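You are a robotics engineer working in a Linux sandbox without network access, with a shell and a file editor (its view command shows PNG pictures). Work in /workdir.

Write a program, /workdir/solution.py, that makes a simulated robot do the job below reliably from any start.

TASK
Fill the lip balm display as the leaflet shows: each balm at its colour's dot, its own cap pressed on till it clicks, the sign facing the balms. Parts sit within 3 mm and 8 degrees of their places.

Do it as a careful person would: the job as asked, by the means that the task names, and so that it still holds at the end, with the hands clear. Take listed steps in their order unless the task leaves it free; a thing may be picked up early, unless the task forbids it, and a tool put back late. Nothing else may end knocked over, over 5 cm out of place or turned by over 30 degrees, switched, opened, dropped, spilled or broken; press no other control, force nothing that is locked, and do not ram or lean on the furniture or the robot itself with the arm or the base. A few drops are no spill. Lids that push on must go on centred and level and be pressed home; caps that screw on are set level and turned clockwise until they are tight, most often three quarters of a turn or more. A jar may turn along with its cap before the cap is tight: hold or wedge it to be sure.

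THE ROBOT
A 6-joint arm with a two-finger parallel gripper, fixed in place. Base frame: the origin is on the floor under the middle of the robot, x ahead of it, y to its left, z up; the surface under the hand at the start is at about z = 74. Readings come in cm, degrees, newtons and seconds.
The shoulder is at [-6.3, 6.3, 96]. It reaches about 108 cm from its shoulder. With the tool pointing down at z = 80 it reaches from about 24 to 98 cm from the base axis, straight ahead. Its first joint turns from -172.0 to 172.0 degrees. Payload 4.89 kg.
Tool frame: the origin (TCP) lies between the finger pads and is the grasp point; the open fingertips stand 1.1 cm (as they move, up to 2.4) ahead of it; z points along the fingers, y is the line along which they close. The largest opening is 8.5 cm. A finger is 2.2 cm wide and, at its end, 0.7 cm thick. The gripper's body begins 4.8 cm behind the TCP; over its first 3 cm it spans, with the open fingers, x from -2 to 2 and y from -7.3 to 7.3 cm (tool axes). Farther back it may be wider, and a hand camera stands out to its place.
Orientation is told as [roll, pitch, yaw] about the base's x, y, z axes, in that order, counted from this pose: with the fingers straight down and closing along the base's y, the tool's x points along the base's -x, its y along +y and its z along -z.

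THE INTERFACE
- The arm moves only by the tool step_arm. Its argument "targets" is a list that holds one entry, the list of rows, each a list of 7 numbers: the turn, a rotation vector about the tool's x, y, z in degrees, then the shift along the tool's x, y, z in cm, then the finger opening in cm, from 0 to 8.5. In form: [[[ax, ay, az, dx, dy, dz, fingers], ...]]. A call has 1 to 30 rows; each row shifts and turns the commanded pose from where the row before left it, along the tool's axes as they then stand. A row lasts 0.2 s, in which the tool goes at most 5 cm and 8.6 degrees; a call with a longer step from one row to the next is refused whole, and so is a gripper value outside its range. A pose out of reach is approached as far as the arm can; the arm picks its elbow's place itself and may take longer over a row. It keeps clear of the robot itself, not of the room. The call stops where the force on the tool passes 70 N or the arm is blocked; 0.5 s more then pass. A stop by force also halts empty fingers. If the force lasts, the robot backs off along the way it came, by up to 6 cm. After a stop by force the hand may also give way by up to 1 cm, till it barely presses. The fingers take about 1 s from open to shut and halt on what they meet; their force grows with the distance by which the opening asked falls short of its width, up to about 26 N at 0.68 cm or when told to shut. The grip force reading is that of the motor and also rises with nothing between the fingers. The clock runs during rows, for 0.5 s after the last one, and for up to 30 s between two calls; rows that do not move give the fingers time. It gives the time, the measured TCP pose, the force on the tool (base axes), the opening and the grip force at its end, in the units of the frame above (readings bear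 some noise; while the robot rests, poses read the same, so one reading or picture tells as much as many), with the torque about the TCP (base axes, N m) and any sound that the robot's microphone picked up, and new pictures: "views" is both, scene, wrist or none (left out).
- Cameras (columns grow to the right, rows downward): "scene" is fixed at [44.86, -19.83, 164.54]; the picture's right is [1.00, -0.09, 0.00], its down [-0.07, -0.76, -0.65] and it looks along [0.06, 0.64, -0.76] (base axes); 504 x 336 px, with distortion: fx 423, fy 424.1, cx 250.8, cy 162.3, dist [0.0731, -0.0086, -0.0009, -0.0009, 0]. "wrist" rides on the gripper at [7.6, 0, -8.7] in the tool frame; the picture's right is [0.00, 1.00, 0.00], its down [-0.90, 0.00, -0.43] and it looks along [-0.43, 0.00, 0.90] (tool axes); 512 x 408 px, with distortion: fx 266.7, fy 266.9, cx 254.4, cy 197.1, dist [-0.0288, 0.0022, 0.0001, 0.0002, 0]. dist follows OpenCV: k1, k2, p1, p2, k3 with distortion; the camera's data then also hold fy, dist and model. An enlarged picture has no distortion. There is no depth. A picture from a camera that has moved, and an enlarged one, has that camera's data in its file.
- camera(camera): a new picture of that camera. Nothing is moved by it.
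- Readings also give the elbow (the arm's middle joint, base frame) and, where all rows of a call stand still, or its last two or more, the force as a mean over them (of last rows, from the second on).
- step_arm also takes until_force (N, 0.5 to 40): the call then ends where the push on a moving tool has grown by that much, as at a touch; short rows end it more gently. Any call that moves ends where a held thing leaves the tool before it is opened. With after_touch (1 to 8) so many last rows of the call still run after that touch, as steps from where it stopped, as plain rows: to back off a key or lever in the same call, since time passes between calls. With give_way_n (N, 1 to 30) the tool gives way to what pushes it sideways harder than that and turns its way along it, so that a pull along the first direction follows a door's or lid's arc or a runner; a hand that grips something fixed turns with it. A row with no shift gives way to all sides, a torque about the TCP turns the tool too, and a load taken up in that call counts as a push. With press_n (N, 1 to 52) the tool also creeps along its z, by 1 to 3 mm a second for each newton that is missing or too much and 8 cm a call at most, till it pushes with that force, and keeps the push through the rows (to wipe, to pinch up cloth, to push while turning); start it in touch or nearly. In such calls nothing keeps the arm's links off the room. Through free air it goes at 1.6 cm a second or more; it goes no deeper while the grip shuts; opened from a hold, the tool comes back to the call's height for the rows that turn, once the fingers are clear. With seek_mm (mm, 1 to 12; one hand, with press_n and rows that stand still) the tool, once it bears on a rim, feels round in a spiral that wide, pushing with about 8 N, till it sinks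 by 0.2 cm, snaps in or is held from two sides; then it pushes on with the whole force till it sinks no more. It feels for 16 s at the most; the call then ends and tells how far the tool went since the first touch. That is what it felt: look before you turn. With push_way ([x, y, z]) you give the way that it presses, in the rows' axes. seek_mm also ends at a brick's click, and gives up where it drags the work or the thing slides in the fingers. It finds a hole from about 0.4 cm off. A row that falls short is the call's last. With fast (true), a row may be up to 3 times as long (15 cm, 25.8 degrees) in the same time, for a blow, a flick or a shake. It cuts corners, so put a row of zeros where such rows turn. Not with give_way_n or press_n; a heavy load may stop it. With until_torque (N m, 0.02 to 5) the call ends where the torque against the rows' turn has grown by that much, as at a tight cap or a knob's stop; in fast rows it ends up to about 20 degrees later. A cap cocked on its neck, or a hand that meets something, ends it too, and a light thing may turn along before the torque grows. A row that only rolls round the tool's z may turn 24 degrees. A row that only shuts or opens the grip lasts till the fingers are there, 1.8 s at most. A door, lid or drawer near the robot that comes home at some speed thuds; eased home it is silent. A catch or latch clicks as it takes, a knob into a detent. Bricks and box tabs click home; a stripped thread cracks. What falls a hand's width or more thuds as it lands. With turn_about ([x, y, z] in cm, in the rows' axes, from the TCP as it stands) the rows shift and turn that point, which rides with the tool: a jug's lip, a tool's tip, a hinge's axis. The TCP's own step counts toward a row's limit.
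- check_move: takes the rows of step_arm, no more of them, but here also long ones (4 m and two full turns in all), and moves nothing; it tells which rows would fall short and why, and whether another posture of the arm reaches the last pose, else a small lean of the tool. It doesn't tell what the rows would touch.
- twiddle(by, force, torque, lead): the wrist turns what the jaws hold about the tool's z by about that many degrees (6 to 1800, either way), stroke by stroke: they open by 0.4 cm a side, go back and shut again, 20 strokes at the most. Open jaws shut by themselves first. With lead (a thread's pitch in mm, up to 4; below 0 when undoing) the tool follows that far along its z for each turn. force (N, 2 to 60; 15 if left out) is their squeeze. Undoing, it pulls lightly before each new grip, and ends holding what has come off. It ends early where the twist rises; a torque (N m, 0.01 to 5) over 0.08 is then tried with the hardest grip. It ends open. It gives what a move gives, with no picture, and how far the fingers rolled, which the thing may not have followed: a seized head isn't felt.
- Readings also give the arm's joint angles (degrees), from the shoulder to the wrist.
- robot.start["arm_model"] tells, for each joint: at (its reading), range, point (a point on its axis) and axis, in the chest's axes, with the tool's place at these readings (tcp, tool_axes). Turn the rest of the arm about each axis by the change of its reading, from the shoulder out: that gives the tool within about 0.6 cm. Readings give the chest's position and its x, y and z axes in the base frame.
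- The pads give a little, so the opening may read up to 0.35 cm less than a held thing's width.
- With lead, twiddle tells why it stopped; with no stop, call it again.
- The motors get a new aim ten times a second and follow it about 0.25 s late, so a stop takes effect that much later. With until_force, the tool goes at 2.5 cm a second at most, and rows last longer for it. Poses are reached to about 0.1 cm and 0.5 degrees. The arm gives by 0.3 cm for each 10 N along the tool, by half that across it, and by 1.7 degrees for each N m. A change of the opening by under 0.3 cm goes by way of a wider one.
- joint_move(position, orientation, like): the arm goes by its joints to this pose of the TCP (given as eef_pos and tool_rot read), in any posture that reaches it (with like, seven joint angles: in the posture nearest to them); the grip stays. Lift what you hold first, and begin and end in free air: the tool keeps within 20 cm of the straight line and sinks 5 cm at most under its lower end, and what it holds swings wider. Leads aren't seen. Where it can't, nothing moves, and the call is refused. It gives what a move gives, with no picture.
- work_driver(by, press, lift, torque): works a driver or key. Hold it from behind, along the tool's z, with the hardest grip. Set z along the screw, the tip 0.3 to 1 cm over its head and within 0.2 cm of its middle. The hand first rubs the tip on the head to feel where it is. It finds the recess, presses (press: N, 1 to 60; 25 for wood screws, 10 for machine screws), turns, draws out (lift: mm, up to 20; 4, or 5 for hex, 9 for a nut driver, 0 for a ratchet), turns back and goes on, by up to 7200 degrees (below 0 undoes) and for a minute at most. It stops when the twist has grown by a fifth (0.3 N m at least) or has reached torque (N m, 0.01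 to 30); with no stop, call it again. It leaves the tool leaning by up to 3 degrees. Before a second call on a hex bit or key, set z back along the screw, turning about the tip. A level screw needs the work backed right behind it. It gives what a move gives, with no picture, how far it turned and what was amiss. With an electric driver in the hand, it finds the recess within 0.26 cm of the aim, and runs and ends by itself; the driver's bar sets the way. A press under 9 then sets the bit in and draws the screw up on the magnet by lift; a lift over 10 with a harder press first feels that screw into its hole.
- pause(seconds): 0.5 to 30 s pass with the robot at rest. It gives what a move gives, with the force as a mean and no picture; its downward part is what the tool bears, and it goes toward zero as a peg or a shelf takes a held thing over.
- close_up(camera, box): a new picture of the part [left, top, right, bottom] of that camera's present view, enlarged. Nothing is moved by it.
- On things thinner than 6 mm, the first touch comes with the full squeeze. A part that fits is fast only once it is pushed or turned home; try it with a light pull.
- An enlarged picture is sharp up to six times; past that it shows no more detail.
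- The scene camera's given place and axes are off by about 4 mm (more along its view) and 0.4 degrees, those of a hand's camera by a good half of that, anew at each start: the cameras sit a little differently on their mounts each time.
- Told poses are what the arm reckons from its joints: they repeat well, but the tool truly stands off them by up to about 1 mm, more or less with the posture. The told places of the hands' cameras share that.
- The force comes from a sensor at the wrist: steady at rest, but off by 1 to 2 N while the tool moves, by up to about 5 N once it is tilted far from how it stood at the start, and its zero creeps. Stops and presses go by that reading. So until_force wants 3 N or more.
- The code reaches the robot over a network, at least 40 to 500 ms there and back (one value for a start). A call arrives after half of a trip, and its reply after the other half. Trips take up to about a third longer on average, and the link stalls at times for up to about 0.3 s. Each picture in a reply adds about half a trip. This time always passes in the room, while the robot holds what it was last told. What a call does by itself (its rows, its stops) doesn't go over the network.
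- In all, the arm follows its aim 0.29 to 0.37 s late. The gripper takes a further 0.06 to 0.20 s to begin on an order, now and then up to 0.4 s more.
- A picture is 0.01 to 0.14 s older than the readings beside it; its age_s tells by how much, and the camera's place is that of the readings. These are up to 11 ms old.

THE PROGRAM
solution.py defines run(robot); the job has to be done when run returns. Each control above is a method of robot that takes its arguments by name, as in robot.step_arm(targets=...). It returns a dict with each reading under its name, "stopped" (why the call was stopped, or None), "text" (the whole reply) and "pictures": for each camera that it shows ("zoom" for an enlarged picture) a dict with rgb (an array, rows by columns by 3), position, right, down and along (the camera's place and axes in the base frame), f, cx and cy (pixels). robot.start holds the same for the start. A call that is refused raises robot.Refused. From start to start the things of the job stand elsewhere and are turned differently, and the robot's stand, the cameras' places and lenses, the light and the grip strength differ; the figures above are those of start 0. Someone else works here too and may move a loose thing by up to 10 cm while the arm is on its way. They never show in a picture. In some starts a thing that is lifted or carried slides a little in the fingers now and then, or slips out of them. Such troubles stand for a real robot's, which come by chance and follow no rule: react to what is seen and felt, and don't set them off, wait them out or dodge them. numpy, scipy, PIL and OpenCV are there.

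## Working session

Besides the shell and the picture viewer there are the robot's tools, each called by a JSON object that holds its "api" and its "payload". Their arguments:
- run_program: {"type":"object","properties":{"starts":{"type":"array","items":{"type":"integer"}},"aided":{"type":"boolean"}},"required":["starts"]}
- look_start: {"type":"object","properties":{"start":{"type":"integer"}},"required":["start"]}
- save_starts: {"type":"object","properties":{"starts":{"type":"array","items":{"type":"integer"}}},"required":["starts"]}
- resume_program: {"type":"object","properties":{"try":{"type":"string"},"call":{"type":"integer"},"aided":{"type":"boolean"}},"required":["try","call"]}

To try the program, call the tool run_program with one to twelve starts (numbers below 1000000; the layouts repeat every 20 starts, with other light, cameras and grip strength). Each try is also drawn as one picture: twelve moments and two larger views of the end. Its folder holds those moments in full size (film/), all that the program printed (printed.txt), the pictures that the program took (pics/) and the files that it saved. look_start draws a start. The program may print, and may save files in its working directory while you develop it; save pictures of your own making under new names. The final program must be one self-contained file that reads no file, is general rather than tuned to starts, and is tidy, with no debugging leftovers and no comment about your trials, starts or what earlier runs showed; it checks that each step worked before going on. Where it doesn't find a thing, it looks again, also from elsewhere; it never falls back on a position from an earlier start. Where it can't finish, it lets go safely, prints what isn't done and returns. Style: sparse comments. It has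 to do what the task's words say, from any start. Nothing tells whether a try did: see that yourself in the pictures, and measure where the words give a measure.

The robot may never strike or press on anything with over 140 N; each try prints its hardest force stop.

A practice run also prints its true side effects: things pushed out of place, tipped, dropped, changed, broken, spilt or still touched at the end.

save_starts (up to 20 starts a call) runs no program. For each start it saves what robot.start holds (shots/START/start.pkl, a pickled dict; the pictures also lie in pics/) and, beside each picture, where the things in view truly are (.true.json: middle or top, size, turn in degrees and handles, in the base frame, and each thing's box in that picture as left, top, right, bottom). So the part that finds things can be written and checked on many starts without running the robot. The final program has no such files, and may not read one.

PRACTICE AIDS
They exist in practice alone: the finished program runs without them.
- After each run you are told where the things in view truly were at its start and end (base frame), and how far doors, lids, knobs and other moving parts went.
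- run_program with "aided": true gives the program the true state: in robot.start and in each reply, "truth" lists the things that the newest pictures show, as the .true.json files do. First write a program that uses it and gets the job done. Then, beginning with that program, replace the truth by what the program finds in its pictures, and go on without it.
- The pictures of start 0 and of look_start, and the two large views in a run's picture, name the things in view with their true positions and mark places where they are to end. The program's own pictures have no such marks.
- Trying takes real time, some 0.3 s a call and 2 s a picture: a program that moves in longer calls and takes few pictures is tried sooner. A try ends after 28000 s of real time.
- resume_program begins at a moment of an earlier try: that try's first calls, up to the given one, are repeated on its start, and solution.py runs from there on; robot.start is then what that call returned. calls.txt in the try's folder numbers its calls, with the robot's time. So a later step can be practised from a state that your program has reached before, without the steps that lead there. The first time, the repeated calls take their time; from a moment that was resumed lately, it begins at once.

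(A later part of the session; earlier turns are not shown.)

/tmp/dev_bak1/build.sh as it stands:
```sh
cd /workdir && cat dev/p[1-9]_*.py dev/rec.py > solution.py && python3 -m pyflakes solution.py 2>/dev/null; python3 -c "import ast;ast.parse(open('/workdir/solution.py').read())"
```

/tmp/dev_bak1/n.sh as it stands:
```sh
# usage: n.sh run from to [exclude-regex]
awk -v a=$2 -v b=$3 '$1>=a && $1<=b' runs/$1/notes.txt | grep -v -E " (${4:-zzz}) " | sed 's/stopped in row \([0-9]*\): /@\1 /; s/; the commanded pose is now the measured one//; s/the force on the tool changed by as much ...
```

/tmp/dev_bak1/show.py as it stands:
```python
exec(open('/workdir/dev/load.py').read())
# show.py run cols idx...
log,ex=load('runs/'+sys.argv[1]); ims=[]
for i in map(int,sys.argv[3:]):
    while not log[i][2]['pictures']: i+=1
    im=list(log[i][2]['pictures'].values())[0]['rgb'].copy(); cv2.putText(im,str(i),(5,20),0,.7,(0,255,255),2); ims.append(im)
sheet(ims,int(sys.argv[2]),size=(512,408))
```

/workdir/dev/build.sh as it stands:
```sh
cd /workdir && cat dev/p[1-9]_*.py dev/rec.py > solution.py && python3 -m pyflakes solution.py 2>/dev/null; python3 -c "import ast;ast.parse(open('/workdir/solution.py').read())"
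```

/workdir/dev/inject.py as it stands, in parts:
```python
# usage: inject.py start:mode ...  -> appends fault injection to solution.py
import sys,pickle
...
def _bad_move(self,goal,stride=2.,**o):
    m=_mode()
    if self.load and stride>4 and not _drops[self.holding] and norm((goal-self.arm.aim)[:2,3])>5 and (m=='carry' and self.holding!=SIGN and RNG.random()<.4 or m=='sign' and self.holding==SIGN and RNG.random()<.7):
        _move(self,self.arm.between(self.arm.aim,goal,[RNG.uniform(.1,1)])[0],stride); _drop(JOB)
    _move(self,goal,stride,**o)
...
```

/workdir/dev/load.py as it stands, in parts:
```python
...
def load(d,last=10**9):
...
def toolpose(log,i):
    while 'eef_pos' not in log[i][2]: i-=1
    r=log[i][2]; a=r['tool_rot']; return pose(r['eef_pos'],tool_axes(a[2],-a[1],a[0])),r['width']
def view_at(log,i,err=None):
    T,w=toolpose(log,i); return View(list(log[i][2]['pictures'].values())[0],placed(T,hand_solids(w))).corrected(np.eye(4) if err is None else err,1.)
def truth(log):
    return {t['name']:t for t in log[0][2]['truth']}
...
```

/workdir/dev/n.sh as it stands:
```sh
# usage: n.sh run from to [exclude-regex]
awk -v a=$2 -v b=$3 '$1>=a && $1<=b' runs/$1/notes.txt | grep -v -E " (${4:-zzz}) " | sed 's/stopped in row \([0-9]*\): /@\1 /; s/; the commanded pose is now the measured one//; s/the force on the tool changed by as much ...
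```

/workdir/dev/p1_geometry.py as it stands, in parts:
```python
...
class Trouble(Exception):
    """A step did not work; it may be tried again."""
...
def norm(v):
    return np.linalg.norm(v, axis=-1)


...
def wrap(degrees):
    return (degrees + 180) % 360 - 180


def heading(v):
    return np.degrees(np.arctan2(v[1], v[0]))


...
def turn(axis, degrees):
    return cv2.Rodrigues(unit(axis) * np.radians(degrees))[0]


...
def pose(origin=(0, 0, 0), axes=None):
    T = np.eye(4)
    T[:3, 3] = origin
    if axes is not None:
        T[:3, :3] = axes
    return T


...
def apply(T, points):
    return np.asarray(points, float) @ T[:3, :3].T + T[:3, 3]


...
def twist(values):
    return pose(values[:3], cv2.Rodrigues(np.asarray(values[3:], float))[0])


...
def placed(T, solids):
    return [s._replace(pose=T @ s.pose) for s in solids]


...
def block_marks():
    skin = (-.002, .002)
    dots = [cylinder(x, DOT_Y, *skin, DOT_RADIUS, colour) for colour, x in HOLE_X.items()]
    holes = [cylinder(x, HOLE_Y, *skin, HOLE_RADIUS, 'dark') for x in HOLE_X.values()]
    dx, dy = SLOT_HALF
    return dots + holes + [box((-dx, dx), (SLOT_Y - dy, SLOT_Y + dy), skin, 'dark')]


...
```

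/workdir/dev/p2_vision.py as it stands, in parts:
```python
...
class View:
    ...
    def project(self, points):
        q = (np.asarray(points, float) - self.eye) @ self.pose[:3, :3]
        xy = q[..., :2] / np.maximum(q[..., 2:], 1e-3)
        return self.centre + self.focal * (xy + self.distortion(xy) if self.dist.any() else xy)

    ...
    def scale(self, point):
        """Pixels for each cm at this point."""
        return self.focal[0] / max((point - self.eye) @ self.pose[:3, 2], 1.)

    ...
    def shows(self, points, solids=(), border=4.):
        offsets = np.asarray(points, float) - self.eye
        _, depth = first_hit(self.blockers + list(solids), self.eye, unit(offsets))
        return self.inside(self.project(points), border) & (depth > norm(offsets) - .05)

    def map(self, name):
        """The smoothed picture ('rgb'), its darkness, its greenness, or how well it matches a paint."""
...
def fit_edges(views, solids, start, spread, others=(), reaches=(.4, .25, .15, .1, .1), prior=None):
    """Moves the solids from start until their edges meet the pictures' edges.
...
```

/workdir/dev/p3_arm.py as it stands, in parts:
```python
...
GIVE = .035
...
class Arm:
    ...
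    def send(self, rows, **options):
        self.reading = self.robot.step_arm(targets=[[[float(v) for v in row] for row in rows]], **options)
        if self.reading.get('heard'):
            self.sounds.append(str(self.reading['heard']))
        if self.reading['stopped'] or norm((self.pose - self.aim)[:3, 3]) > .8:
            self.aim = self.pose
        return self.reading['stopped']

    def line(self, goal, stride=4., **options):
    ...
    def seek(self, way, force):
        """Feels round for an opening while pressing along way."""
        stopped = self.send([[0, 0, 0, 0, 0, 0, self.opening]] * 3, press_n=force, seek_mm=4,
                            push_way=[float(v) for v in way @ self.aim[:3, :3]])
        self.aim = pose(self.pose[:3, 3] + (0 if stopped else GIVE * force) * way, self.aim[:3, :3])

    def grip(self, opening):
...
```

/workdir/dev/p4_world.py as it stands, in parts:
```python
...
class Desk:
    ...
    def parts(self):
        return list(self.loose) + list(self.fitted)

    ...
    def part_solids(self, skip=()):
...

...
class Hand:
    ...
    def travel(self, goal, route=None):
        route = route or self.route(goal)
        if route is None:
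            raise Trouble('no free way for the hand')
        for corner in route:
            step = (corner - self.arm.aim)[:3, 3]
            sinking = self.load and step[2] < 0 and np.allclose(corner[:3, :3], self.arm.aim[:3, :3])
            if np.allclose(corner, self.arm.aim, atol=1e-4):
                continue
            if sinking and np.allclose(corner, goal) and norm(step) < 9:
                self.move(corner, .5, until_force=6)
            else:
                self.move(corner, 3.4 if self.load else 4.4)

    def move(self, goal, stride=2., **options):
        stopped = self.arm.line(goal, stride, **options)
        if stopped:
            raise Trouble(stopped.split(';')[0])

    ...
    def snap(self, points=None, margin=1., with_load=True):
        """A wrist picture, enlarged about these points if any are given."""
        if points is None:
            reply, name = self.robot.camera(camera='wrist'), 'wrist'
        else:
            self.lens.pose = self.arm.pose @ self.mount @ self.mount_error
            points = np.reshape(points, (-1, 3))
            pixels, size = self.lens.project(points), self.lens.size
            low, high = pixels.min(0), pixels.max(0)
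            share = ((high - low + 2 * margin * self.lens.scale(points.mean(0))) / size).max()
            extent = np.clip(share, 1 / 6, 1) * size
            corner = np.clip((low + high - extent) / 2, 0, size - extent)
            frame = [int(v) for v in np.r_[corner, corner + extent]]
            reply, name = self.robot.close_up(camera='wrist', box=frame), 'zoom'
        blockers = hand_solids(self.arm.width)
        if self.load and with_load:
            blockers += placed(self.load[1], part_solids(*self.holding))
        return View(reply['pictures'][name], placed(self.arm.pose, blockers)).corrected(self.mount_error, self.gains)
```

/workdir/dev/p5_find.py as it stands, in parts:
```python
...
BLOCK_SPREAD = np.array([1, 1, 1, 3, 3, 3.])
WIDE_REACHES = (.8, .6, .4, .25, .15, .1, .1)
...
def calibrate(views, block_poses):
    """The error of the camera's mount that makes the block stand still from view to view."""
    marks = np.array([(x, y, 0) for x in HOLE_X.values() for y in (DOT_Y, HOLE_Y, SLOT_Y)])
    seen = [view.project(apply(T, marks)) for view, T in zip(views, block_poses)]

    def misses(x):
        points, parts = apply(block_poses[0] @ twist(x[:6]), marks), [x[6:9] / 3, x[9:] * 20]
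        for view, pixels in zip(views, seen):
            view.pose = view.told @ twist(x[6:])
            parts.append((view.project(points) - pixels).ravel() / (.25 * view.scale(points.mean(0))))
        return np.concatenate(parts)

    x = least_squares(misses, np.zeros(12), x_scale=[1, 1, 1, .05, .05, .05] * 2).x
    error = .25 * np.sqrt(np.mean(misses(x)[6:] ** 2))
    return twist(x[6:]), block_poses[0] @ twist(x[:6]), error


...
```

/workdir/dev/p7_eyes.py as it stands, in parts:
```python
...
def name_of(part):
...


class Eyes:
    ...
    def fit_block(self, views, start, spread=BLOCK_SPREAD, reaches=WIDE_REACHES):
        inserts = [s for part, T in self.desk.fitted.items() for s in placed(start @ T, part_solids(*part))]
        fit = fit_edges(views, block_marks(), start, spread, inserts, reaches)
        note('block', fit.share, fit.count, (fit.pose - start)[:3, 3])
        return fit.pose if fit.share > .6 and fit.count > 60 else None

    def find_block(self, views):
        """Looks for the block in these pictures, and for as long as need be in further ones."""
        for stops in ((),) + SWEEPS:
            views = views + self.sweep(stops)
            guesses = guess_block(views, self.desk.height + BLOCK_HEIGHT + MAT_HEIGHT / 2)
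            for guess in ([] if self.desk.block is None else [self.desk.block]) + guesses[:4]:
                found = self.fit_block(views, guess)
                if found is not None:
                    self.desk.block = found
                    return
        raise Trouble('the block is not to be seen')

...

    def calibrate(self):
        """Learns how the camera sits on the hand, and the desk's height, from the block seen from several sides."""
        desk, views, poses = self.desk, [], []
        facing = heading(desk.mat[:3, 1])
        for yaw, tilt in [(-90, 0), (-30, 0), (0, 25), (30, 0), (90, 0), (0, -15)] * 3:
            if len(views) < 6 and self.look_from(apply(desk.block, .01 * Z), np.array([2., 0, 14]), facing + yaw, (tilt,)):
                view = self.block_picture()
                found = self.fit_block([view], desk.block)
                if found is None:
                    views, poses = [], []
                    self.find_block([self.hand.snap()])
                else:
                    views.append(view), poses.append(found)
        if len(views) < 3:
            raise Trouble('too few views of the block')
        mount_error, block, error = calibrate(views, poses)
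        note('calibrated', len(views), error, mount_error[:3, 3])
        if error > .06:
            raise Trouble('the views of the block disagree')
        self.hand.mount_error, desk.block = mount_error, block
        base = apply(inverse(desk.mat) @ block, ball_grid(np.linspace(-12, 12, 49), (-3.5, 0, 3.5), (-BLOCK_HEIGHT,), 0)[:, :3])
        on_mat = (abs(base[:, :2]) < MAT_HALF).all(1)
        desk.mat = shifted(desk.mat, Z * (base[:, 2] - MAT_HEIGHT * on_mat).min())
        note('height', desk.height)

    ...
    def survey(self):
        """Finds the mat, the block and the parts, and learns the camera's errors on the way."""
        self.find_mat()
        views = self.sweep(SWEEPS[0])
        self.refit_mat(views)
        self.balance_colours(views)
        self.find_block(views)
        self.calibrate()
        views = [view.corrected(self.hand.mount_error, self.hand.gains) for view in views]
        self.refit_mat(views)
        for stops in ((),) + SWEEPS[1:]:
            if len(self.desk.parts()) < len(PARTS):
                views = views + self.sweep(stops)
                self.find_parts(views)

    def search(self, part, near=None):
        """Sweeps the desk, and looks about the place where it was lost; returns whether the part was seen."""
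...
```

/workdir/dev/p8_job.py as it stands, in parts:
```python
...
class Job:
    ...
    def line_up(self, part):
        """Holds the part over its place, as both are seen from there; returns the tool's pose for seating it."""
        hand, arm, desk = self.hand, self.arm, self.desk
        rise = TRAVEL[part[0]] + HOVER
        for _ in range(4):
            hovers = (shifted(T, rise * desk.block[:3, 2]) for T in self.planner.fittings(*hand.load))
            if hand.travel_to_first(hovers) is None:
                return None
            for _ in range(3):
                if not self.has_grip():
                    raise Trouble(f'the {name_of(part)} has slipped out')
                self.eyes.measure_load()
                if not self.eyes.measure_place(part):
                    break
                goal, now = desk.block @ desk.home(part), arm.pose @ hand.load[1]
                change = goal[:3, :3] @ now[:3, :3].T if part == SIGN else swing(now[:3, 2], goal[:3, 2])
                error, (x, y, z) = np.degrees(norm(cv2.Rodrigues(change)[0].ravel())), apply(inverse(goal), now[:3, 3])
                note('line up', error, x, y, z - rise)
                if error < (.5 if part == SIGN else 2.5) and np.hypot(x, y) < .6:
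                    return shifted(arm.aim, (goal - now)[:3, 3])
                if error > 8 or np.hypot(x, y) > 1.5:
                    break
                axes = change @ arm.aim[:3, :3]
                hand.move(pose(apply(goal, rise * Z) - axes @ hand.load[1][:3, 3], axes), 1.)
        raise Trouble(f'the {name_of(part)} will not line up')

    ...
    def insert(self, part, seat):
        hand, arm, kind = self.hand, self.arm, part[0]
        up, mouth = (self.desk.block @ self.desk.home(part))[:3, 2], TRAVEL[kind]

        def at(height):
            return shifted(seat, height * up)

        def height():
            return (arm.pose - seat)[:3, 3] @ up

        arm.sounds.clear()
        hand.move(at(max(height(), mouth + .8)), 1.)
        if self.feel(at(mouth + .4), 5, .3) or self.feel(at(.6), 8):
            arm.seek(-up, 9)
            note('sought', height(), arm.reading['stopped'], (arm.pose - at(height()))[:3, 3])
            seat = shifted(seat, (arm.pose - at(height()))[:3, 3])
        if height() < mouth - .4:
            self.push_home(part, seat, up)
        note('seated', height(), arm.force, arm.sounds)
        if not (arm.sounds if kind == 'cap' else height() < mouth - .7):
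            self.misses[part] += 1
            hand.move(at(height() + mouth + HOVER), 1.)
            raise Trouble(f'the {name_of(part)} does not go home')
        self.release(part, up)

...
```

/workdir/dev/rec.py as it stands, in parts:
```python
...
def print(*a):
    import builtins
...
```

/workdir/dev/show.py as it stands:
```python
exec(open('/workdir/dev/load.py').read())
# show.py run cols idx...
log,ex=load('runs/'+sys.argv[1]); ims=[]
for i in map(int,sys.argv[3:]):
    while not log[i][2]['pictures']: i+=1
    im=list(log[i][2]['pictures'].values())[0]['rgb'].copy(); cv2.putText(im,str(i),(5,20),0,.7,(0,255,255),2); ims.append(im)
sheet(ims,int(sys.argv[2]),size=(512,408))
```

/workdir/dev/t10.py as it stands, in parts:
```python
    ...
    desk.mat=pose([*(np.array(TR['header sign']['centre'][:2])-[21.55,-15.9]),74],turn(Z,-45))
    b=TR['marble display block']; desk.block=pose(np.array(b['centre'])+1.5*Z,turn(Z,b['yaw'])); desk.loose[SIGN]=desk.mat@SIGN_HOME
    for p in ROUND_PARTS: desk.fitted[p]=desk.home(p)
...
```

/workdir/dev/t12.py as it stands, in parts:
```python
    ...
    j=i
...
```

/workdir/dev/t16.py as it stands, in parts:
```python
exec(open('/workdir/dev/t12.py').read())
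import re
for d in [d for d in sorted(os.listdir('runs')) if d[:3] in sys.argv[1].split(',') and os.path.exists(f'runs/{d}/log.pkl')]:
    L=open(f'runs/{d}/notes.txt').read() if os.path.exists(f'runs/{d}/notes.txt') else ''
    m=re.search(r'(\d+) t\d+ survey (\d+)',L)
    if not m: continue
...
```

```bash
cd /workdir && cat > dev/t17.py <<'E'
exec(open('/workdir/dev/load.py').read())
np.set_printoptions(precision=2,suppress=True,linewidth=200)
for d in sys.argv[1:]:
    log,ex=pickle.load(open(f'runs/{d}/log.pkl','rb')); aim=toolpose(log,0)[0]; D=[]; last=0
    for i,(n,kw,r,dt) in enumerate(log):
        if n!='step_arm': continue
        for row in kw['targets'][0]: aim=aim@pose(row[3:6],Rotation.from_rotvec(row[:3],degrees=True).as_matrix())
        P=toolpose(log,i)[0]; e=(P-aim)[:3,3]; a=np.degrees(norm(cv2.Rodrigues(P[:3,:3]@aim[:3,:3].T)[0].ravel()))
        if r['stopped'] or norm(e)>.8 or 'press_n' in kw: aim=P; last=0; continue
        D.append((norm(e),a))
        if norm(e)>.3 and last<.3: print('  ',d,i,e,round(a,2),len(kw['targets'][0]),{k:v for k,v in kw.items() if k!='targets'},'prev:',[(j,str(log[j][2].get('stopped'))[:50],[k for k in log[j][1] if k!='targets']) for j in range(i-2,i) if log[j][0]=='step_arm'],r['force'])
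        last=norm(e)
    D=np.array(D); print(d,np.percentile(D[:,0],[50,90,99,100]),np.percentile(D[:,1],[50,90,99,100]))
E
python3 dev/t17.py 013_start44 013_start55 013_start47 013_start46 | cut -c1-260 | head -40
```

```text
013_start44 [0.1  0.18 0.26 0.28] [0.26 0.41 0.46 0.53]
   013_start55 234 [-0.21 -0.21 -0.3 ] 0.82 16 {} prev: [(232, 'None', []), (233, 'None', [])] [0.0, -0.1, 0.4]
013_start55 [0.11 0.21 0.43 0.45] [0.3  0.62 0.8  0.82]
   013_start47 34 [-0.1   0.31 -0.06] 0.17 2 {} prev: [(32, 'None', []), (33, 'stopped in row 9: the held thing left the tool; th', [])] [0.2, -0.3, 1.5]
   013_start47 37 [-0.09  0.31 -0.03] 0.25 10 {} prev: [(35, 'None', [])] [0.0, 0.1, 0.5]
   013_start47 260 [ 0.13  0.1  -0.33] 0.28 7 {} prev: [(258, 'None', [])] [0.5, -0.6, 0.0]
013_start47 [0.09 0.27 0.37 0.4 ] [0.31 0.45 0.58 0.58]
   013_start46 227 [-0.15 -0.15 -0.23] 0.14 8 {'until_force': 6} prev: [(226, 'None', [])] [-0.5, -0.2, 0.1]
   013_start46 311 [-0.07 -0.02 -0.34] 0.54 3 {} prev: [(309, 'None', ['press_n', 'seek_mm', 'push_way']), (310, 'None', [])] [0.2, -0.3, -0.7]
   013_start46 315 [-0.05 -0.07 -0.29] 0.74 2 {} prev: [] [0.3, 0.5, 1.1]
   013_start46 318 [-0.02 -0.01 -0.3 ] 0.59 8 {} prev: [(316, 'stopped in row 3: the force on the tool changed by', ['until_force']), (317, 'None', ['press_n', 'seek_mm', 'push_way'])] [0.0, 0.5, -0.6]
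   013_start46 433 [-0.15 -0.2   0.17] 0.33 10 {} prev: [(431, 'None', [])] [0.2, 0.5, -0.9]
   013_start46 459 [-0.22 -0.18  0.2 ] 0.18 11 {} prev: [(457, 'None', [])] [0.5, 0.4, -0.4]
   013_start46 468 [-0.14 -0.24  0.17] 0.17 10 {} prev: [(466, 'None', [])] [0.3, 0.3, -0.9]
   013_start46 476 [-0.17 -0.28  0.17] 0.17 10 {} prev: [(474, 'None', [])] [-0.3, 0.6, -0.5]
   013_start46 494 [-0.27 -0.29  0.28] 0.17 11 {} prev: [(492, 'None', [])] [0.4, 0.4, -0.4]
   013_start46 501 [-0.19 -0.24  0.14] 0.41 10 {} prev: [(499, 'None', [])] [-0.1, -0.2, -0.8]
   013_start46 509 [-0.12 -0.3   0.08] 0.41 10 {} prev: [(507, 'None', [])] [0.2, 0.1, -0.2]
   013_start46 527 [-0.22 -0.27  0.1 ] 0.52 11 {} prev: [(525, 'None', [])] [0.3, 0.2, -1.0]
   013_start46 536 [-0.18 -0.32  0.13] 0.42 10 {} prev: [(534, 'None', [])] [0.2, 0.5, -1.0]
   013_start46 542 [-0.15 -0.26 -0.02] 0.43 10 {} prev: [(540, 'None', [])] [-0.1, -0.1, -0.6]
   013_start46 560 [-0.15 -0.28  0.05] 0.43 11 {} prev: [(558, 'None', [])] [-0.5, 0.5, -0.3]
   013_start46 569 [-0.14 -0.31  0.01] 0.44 10 {} prev: [(567, 'None', [])] [0.0, 0.3, -0.3]
   013_start46 577 [-0.14 -0.32 -0.03] 0.48 10 {} prev: [(575, 'None', [])] [0.2, 0.3, -0.6]
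   013_start46 595 [-0.17 -0.24  0.05] 0.52 11 {} prev: [(593, 'None', [])] [0.3, 0.3, -1.2]
   013_start46 630 [-0.21 -0.3  -0.04] 0.44 11 {} prev: [(628, 'None', [])] [0.1, 0.4, -0.7]
   013_start46 697 [-0.26 -0.18 -0.31] 0.64 13 {} prev: [(695, 'None', [])] [0.6, -0.3, -0.9]
   013_start46 708 [-0.25 -0.17 -0.22] 0.34 23 {} prev: [(707, 'None', [])] [0.1, -0.5, -1.0]
   013_start46 716 [-0.28 -0.21 -0.22] 0.29 21 {} prev: [(714, 'None', [])] [0.1, 0.3, -0.8]
   013_start46 732 [-0.27 -0.18 -0.32] 0.55 13 {} prev: [(730, 'None', [])] [0.3, 0.1, -0.6]
   013_start46 743 [-0.24 -0.2  -0.24] 0.33 23 {} prev: [(742, 'None', [])] [0.9, 0.5, -0.5]
   013_start46 751 [-0.22 -0.19 -0.23] 0.33 21 {} prev: [(749, 'None', [])] [0.7, 0.0, -1.1]
   013_start46 765 [-0.21 -0.16 -0.16] 0.47 11 {} prev: [(764, 'None', [])] [0.3, -0.1, -0.7]
   013_start46 778 [-0.31 -0.19 -0.24] 0.37 23 {} prev: [(777, 'None', [])] [0.1, -0.8, -1.0]
   013_start46 786 [-0.28 -0.29 -0.27] 0.37 21 {} prev: [(784, 'None', [])] [0.5, -0.3, -1.1]
   013_start46 800 [-0.17 -0.22 -0.17] 0.47 11 {} prev: [(799, 'None', [])] [-0.4, 0.0, -0.5]
   013_start46 813 [-0.28 -0.3  -0.28] 0.49 23 {} prev: [(812, 'None', [])] [0.8, 0.2, -1.1]
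   013_start46 821 [-0.3  -0.33 -0.28] 0.46 21 {} prev: [(819, 'None', [])] [0.4, 0.1, 0.0]
   013_start46 831 [-0.2  -0.22 -0.03] 0.45 12 {} prev: [(829, 'None', [])] [-0.2, -0.4, -0.3]
   013_start46 835 [-0.27 -0.24 -0.16] 0.6 11 {} prev: [(834, 'None', [])] [-0.2, -0.5, -0.1]
```

```bash
cd /workdir && sh dev/n.sh 013_start40 98 130 'TRACE' | grep -v " feel "; python3 dev/show.py 013_start40 4 105 111 115 124; cat dev/slides.py
```

```text
100 t204 gripped 1.56 [0.20 -0.16 0.42]
101 t204 load 0.48 46 -0.01 [0.02 0.01 -0.01] [-0.04 -0.39 0.00]
105 t211 load 0.35 46 -0.00 [0.00 0.01 -0.01] [0.04 0.00 -0.00]
106 t211 block 0.99 137 [-0.01 0.01 -0.00]
106 t211 line up 0.16 -0.09 -0.00 -0.07
107 t213 INJECT drop (balm blue) [56.73 45.07 85.50]
109 t217 PRINT setback: injected drop
112 t220 load 0.44 48 0.01 [-0.06 -0.03 -1.24] [0.03 -0.16 0.00]
113 t220 block 0.83 151 [0.09 0.08 0.05]
113 t220 line up 2.60 0.06 -0.14 0.07
115 t222 load 0.73 71 0.01 [-0.03 -0.01 -1.41] [-0.12 -0.09 0.00]
116 t222 block 0.93 128 [-0.02 -0.02 0.01]
116 t222 line up 0.76 0.04 -0.11 -1.39
120 t244 sought 1.55 None [-0.20 0.32 -0.00]
120 t244 seated 1.55 [1.25 0.12 7.53] ()
121 t247 PRINT setback: the blue balm does not go home
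124 t250 load 0.45 74 0.00 [-0.00 -0.05 -0.06] [0.02 0.19 0.00]
125 t250 block 0.88 148 [-0.12 -0.08 -0.04]
125 t250 line up 2.29 0.16 -0.04 -0.30
129 t275 sought 1.04 None [-0.01 0.34 0.01]
130 t277 seated 1.05 [-0.40 0.10 2.40] ()
exec(open('/workdir/dev/load.py').read())
# true pose of the held thing in the tool frame, at each picture
for d in sys.argv[1:]:
    log,ex=pickle.load(open(f'runs/{d}/log.pkl','rb')); print(d); last=None; line=''
    for i,(n,kw,r,dt) in enumerate(log):
        if 'held thing' in str(r.get('stopped')): 
            T,w=toolpose(log,i); line+=' DROP@%d z%.0f'%(i,T[2,3])
        if not r.get('truth') or not r['pictures']: continue
        T,w=toolpose(log,i)
        if w>2.1 or w<.2: 
            if last is not None: print(line)
            last=None; line=''; continue
        c=[(norm(middle:=apply(inverse(T),t['centre'])),t,middle) for t in r['truth'] if ('sign' in t['name'])==(w<1) and 'block' not in t['name']]
        if not c: continue
        _,t,m=min(c,key=lambda c:c[0])
        s=' %d:(%.1f %.1f %.1f t%d/%.0f)'%(i,*m,t['tilt'],angle(T[:3,2],-Z))
        if last is None: line=t['name'][:14]+s; last=m
        elif norm(m-last)>.17: line+=s+"*"; last=m
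    print(line)
```

View /workdir/pics/a.png

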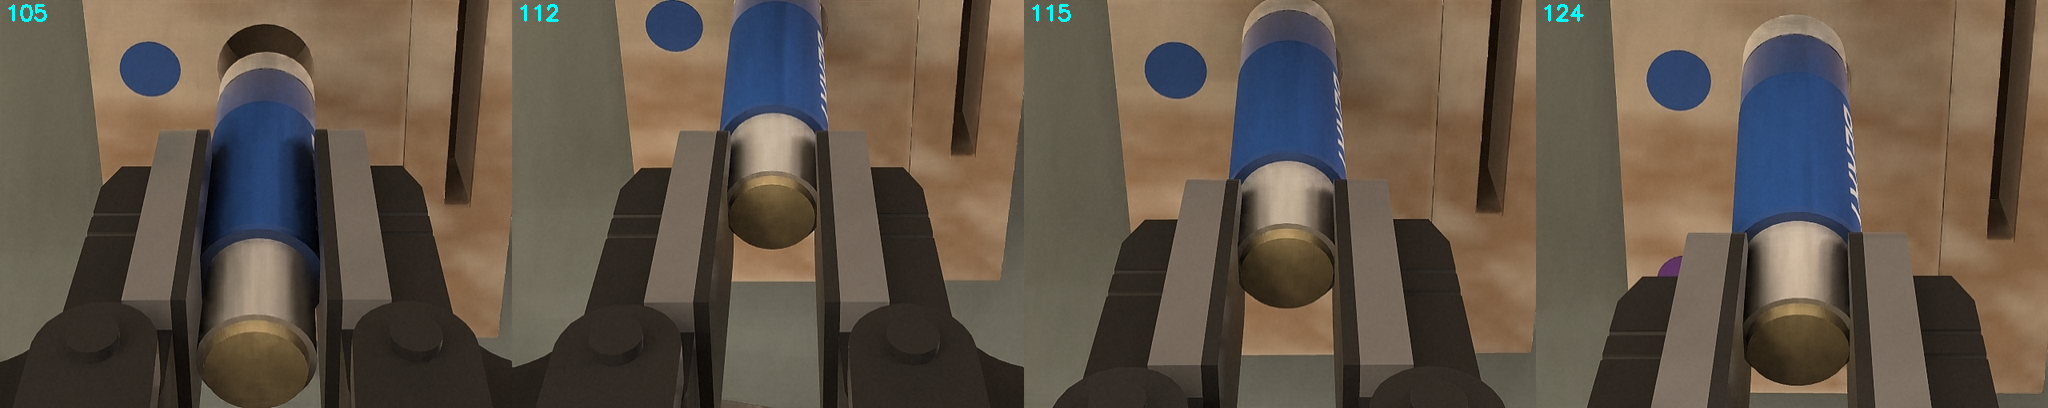

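```bash
cd /workdir && python3 - <<'E'
def sub(f,a,b,n=1):
    s=open('dev/'+f).read(); assert s.count(a)==1,(f,a,s.count(a)); open('dev/'+f,'w').write(s.replace(a,b))
sub('p5_find.py','''    seen = [view.project(apply(T, marks)) for view, T in zip(views, block_poses)]
''','''    seen = [(view.project(apply(T, marks)), view.shows(apply(T, marks))) for view, T in zip(views, block_poses)]
''')
sub('p5_find.py','''        for view, pixels in zip(views, seen):
            view.pose = view.told @ twist(x[6:])
            parts.append((view.project(points) - pixels).ravel() / (.25 * view.scale(points.mean(0))))
''','''        for view, (pixels, shown) in zip(views, seen):
            view.pose = view.told @ twist(x[6:])
            parts.append((view.project(points) - pixels)[shown].ravel() / (.25 * view.scale(points.mean(0))))
''')
sub('p7_eyes.py','''    def calibrate(self):
        """Learns how the camera sits on the hand, and the desk's height, from the block seen from several sides."""
''','''    def calibrate(self, far_views):
        """Learns how the camera sits on the hand, and the desk's height, from the block seen from several sides."""
''')
sub('p7_eyes.py','''            raise Trouble('too few views of the block')
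''','''            raise Trouble('too few views of the block')
        for view in far_views:
            found = self.fit_block([view], poses[0])
            if found is not None:
                views.append(view), poses.append(found)
''')
sub('p7_eyes.py','self.calibrate()','self.calibrate(views)')
sub('p7_eyes.py','''        inserts = [s for part, T in self.desk.fitted.items() for s in placed(start @ T, part_solids(*part))]
        fit = fit_edges(views, block_marks(), start, spread, inserts, reaches)
        note('block', fit.share, fit.count, (fit.pose - start)[:3, 3])
        return fit.pose if fit.share > .6 and fit.count > 60 else None
''','''        inserts = [s for part, T in self.desk.fitted.items() for s in placed(start @ T, part_solids(*part))]
        fit = fit_edges(views, block_marks(), start, spread, inserts + self.desk.part_solids(self.desk.fitted), reaches)
        note('block', fit.share, fit.count, (fit.pose - start)[:3, 3])
        return fit.pose if fit.share > .55 and fit.count > 60 else None
''')
sub('p7_eyes.py','''            for guess in ([] if self.desk.block is None else [self.desk.block]) + guesses[:4]:
                found = self.fit_block(views, guess)
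''','''            guesses = ([] if self.desk.block is None else [self.desk.block]) + guesses[:4]
            for group, guess in product([views] + [[view] for view in views[-5:]], guesses):
                found = self.fit_block(group, guess)
''')
sub('p3_arm.py','''        if self.reading['stopped'] or norm((self.pose - self.aim)[:3, 3]) > .8:
            self.aim = self.pose
        return self.reading['stopped']
''','''        stopped = self.reading['stopped']
        if stopped and 'until_force' in options:
            self.take_bearings()
        elif stopped or norm((self.pose - self.aim)[:3, 3]) > .8:
            self.aim = self.pose
        return stopped

    def take_bearings(self, offset=0.):
        """Sets the commanded position by the measured one."""
        self.aim = pose(self.pose[:3, 3] + offset, self.aim[:3, :3])
''')
sub('p3_arm.py','''        self.aim = pose(self.pose[:3, 3] + (0 if stopped else GIVE * force) * way, self.aim[:3, :3])
''','''        self.take_bearings(0 if stopped else GIVE * force * way)
''')
sub('p4_world.py','''                self.move(corner, 3.4 if self.load else 4.4)
''','''                self.move(corner, 3.4 if self.load else 4.4)
        if norm((self.arm.pose - self.arm.aim)[:3, 3]) > .2:
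            self.arm.take_bearings()
''')
sub('p8_job.py','''        raise Trouble(f'the {name_of(part)} will not line up')''','''        self.misses[part] += 1
        raise Trouble(f'the {name_of(part)} will not line up')''')
sub('inject.py','stride>4','stride>3.2')
E
cat > dev/t18.py <<'E'
exec(open('/workdir/dev/t12.py').read())
import re
def note(*a): pass
for d in [d for d in sorted(os.listdir('runs')) if d[:3] in sys.argv[1].split(',') and os.path.exists(f'runs/{d}/log.pkl')]:
    L=open(f'runs/{d}/notes.txt').read() if os.path.exists(f'runs/{d}/notes.txt') else ''
    m=re.search(r'(\d+) t\d+ survey (\d+)',L)
    if not m: continue
    n=int(m[1]); log,ex=load('runs/'+d,n+1); tb=truth(log)['marble display block']; B=pose(np.array(tb['centre'])+1.5*Z,turn(Z,tb['yaw']))
    far=[j for j in range(1,n) if log[j][0]=='camera'][-4:]; near=[j for j in range(1,n+1) if log[j][0]=='close_up'][-6:]; out=[]
    for idx in (near,near+far):
        vs=[view_at(log,j) for j in idx]; F=[fit_edges([v],block_marks(),B,BLOCK_SPREAD,[],WIDE_REACHES) for v in vs]
        ok=[(v,f.pose) for v,f in zip(vs,F) if f.share>.55 and f.count>60]; E,Bk,err=calibrate(*map(list,zip(*ok)))
        sh=fit_edges([view_at(log,j,E) for j in far],block_marks(),Bk,BLOCK_SPREAD,[],WIDE_REACHES).share
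        out.append('%d %s %s err %.3f far %.2f d%s yaw %.1f'%(len(ok),E[:3,3],np.degrees(cv2.Rodrigues(E[:3,:3])[0].ravel()),err,sh,(Bk-B)[:3,3].round(1),wrap(heading(Bk[:3,0])-tb['yaw'])))
    print(d[9:],' | '.join(out).replace('  ',' '),flush=True)
E
python3 dev/t18.py 012,013
```

```text
25 6 [0.14 0.05 0.51] [-0.15 -0.13 -0.23] err 0.011 far 1.00 d[0. 0.1 0.1] yaw -0.3 | 9 [ 0.13 -0.01 0.49] [-0.3 -0.12 -0.2 ] err 0.012 far 1.00 d[0. 0.1 0.1] yaw -0.3
28 6 [-0.08 -0.03 -0.16] [ 0.04 0.02 -0.15] err 0.010 far 1.00 d[-0. -0.  0.1] yaw 0.6 | 9 [-0.08 -0.15 -0.19] [-0.23 -0.01 -0.05] err 0.012 far 1.00 d[-0. -0.  0.1] yaw 0.5
30 6 [-0.01 -0.06 -0.68] [ 0.12 -0.07 0.08] err 0.008 far 1.00 d[0.1 0.1 0. ] yaw -0.1 | 10 [-0.05 -0.19 -0.72] [-0.17 0.05 0.04] err 0.016 far 1.00 d[0.1 0.1 0. ] yaw -0.1
32 6 [-0.03 0.21 0.23] [ 0.09 0.02 -0.12] err 0.009 far 1.00 d[0. 0.1 0.1] yaw -0.5 | 9 [-0.04 0.1  0.2 ] [-0.18 0.03 -0.1 ] err 0.016 far 1.00 d[0. 0.1 0.1] yaw -0.5
35 6 [ 0.12 -0.1 -0.06] [-0.1 -0.05 0.03] err 0.010 far 1.00 d[0. 0.1 0.1] yaw -0.0 | 10 [ 0.06 -0.18 -0.08] [-0.29 0.1 -0.06] err 0.011 far 1.00 d[0. 0.1 0.1] yaw 0.1
36 6 [0.12 0.05 0.22] [-0.13 0.04 0.25] err 0.007 far 1.00 d[ 0. -0.1 0.1] yaw -0.3 | 9 [ 0.12 -0.03 0.19] [-0.36 0.03 0.31] err 0.013 far 1.00 d[ 0. -0.1 0.1] yaw -0.4
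37 6 [ 0.07 -0.02 -0.42] [-0.17 -0.02 0.03] err 0.011 far 0.99 d[-0. -0.1 -0. ] yaw 0.5 | 9 [ 0.05 0.01 -0.43] [-0.11 -0.01 0.15] err 0.013 far 0.99 d[-0. -0.1 -0. ] yaw 0.4
38 6 [-0.01 0.12 -0.25] [ 0.13 -0.12 -0.3 ] err 0.010 far 0.98 d[-0.1 -0.  0.1] yaw 0.1 | 10 [-0.05 -0.04 -0.28] [-0.26 -0.05 -0.17] err 0.016 far 1.00 d[-0.1 -0.  0.1] yaw 0.0
24 6 [-0.04 0.05 0.48] [0.12 0.06 0.04] err 0.010 far 1.00 d[-0.1 -0.  0.1] yaw -0.2 | 10 [-0.11 -0.09 0.46] [-0.19 0.25 -0.06] err 0.017 far 1.00 d[-0.1 -0.  0.1] yaw 0.0
33 6 [-0.06 -0.1  0.06] [ 0.02 -0.17 0.01] err 0.010 far 1.00 d[-0.1 -0. -0. ] yaw -0.4 | 9 [-0.09 -0.19 0.04] [-0.21 -0.09 -0.03] err 0.012 far 1.00 d[-0.1 -0. -0. ] yaw -0.4
40 6 [ 0.29 -0.05 0.1 ] [-0.36 0.02 0.39] err 0.012 far 0.83 d[-0.1 -0.  0.1] yaw -0.7 | 9 [ 0.31 -0.1  0.06] [-0.5  0.06 0.09] err 0.014 far 1.00 d[-0.1 -0.  0.1] yaw -0.4
44 6 [-0.06 0.01 0.44] [ 0.05 -0.04 -0.17] err 0.010 far 1.00 d[ 0. -0.1 0.1] yaw 0.0 | 10 [-0.11 -0.09 0.42] [-0.18 0.07 -0.11] err 0.013 far 1.00 d[ 0. -0.1 0.1] yaw -0.0
46 6 [0.03 0.18 0.49] [ 0.02 0.11 -0.56] err 0.012 far 0.57 d[-0. -0. 0.] yaw 0.2 | 9 [0.  0.14 0.45] [-0.09 0.04 0.02] err 0.019 far 1.00 d[-0. -0. 0.] yaw -0.3
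47 6 [ 0.19 0.08 -0.2 ] [-0.08 0.14 0.16] err 0.010 far 0.93 d[ 0. -0.1 0.1] yaw -0.4 | 9 [ 0.15 -0.01 -0.23] [-0.31 0.29 -0.03] err 0.011 far 0.99 d[ 0. -0.1 0.1] yaw -0.2
53 6 [0.15 0.06 0.15] [ 0.06 0.27 -0.01] err 0.015 far 0.98 d[-0. -0.1 0. ] yaw -0.1 | 9 [ 0.16 -0.03 0.12] [-0.17 0.21 0.22] err 0.015 far 1.00 d[-0. -0.1 0. ] yaw -0.4
55 6 [ 0.02 -0.14 0.52] [-0.22 0.04 -0.25] err 0.011 far 0.92 d[ 0.  0. -0.1] yaw 0.4 | 10 [ 0.01 -0.21 0.51] [-0.39 0.01 -0.03] err 0.014 far 1.00 d[ 0.  0. -0.1] yaw 0.1
```

```bash
cd /workdir && sh dev/build.sh && python3 dev/inject.py 33:carry 44:carry 55:carry 48:carry 46:hover 49:hover 53:sign 51:carry && python3 dev/t9.py 3 | cut -c1-200
```

```text
3 0 gb:-45>45(6s),-0>-0(4s) oc:-30>45(6s),-0>-0(5s) bc:-40>45(6s),-0>-0(4s)  s:-0>-0(9s) views 2 11.5s
3 1 gb:45>-45(6s),-0>-0(4s) oc:45>-45(6s),-0>-0(4s) bc:40>-50(6s),-0>-0(4s)  s:-0>-0(9s) views 2 13.1s
```

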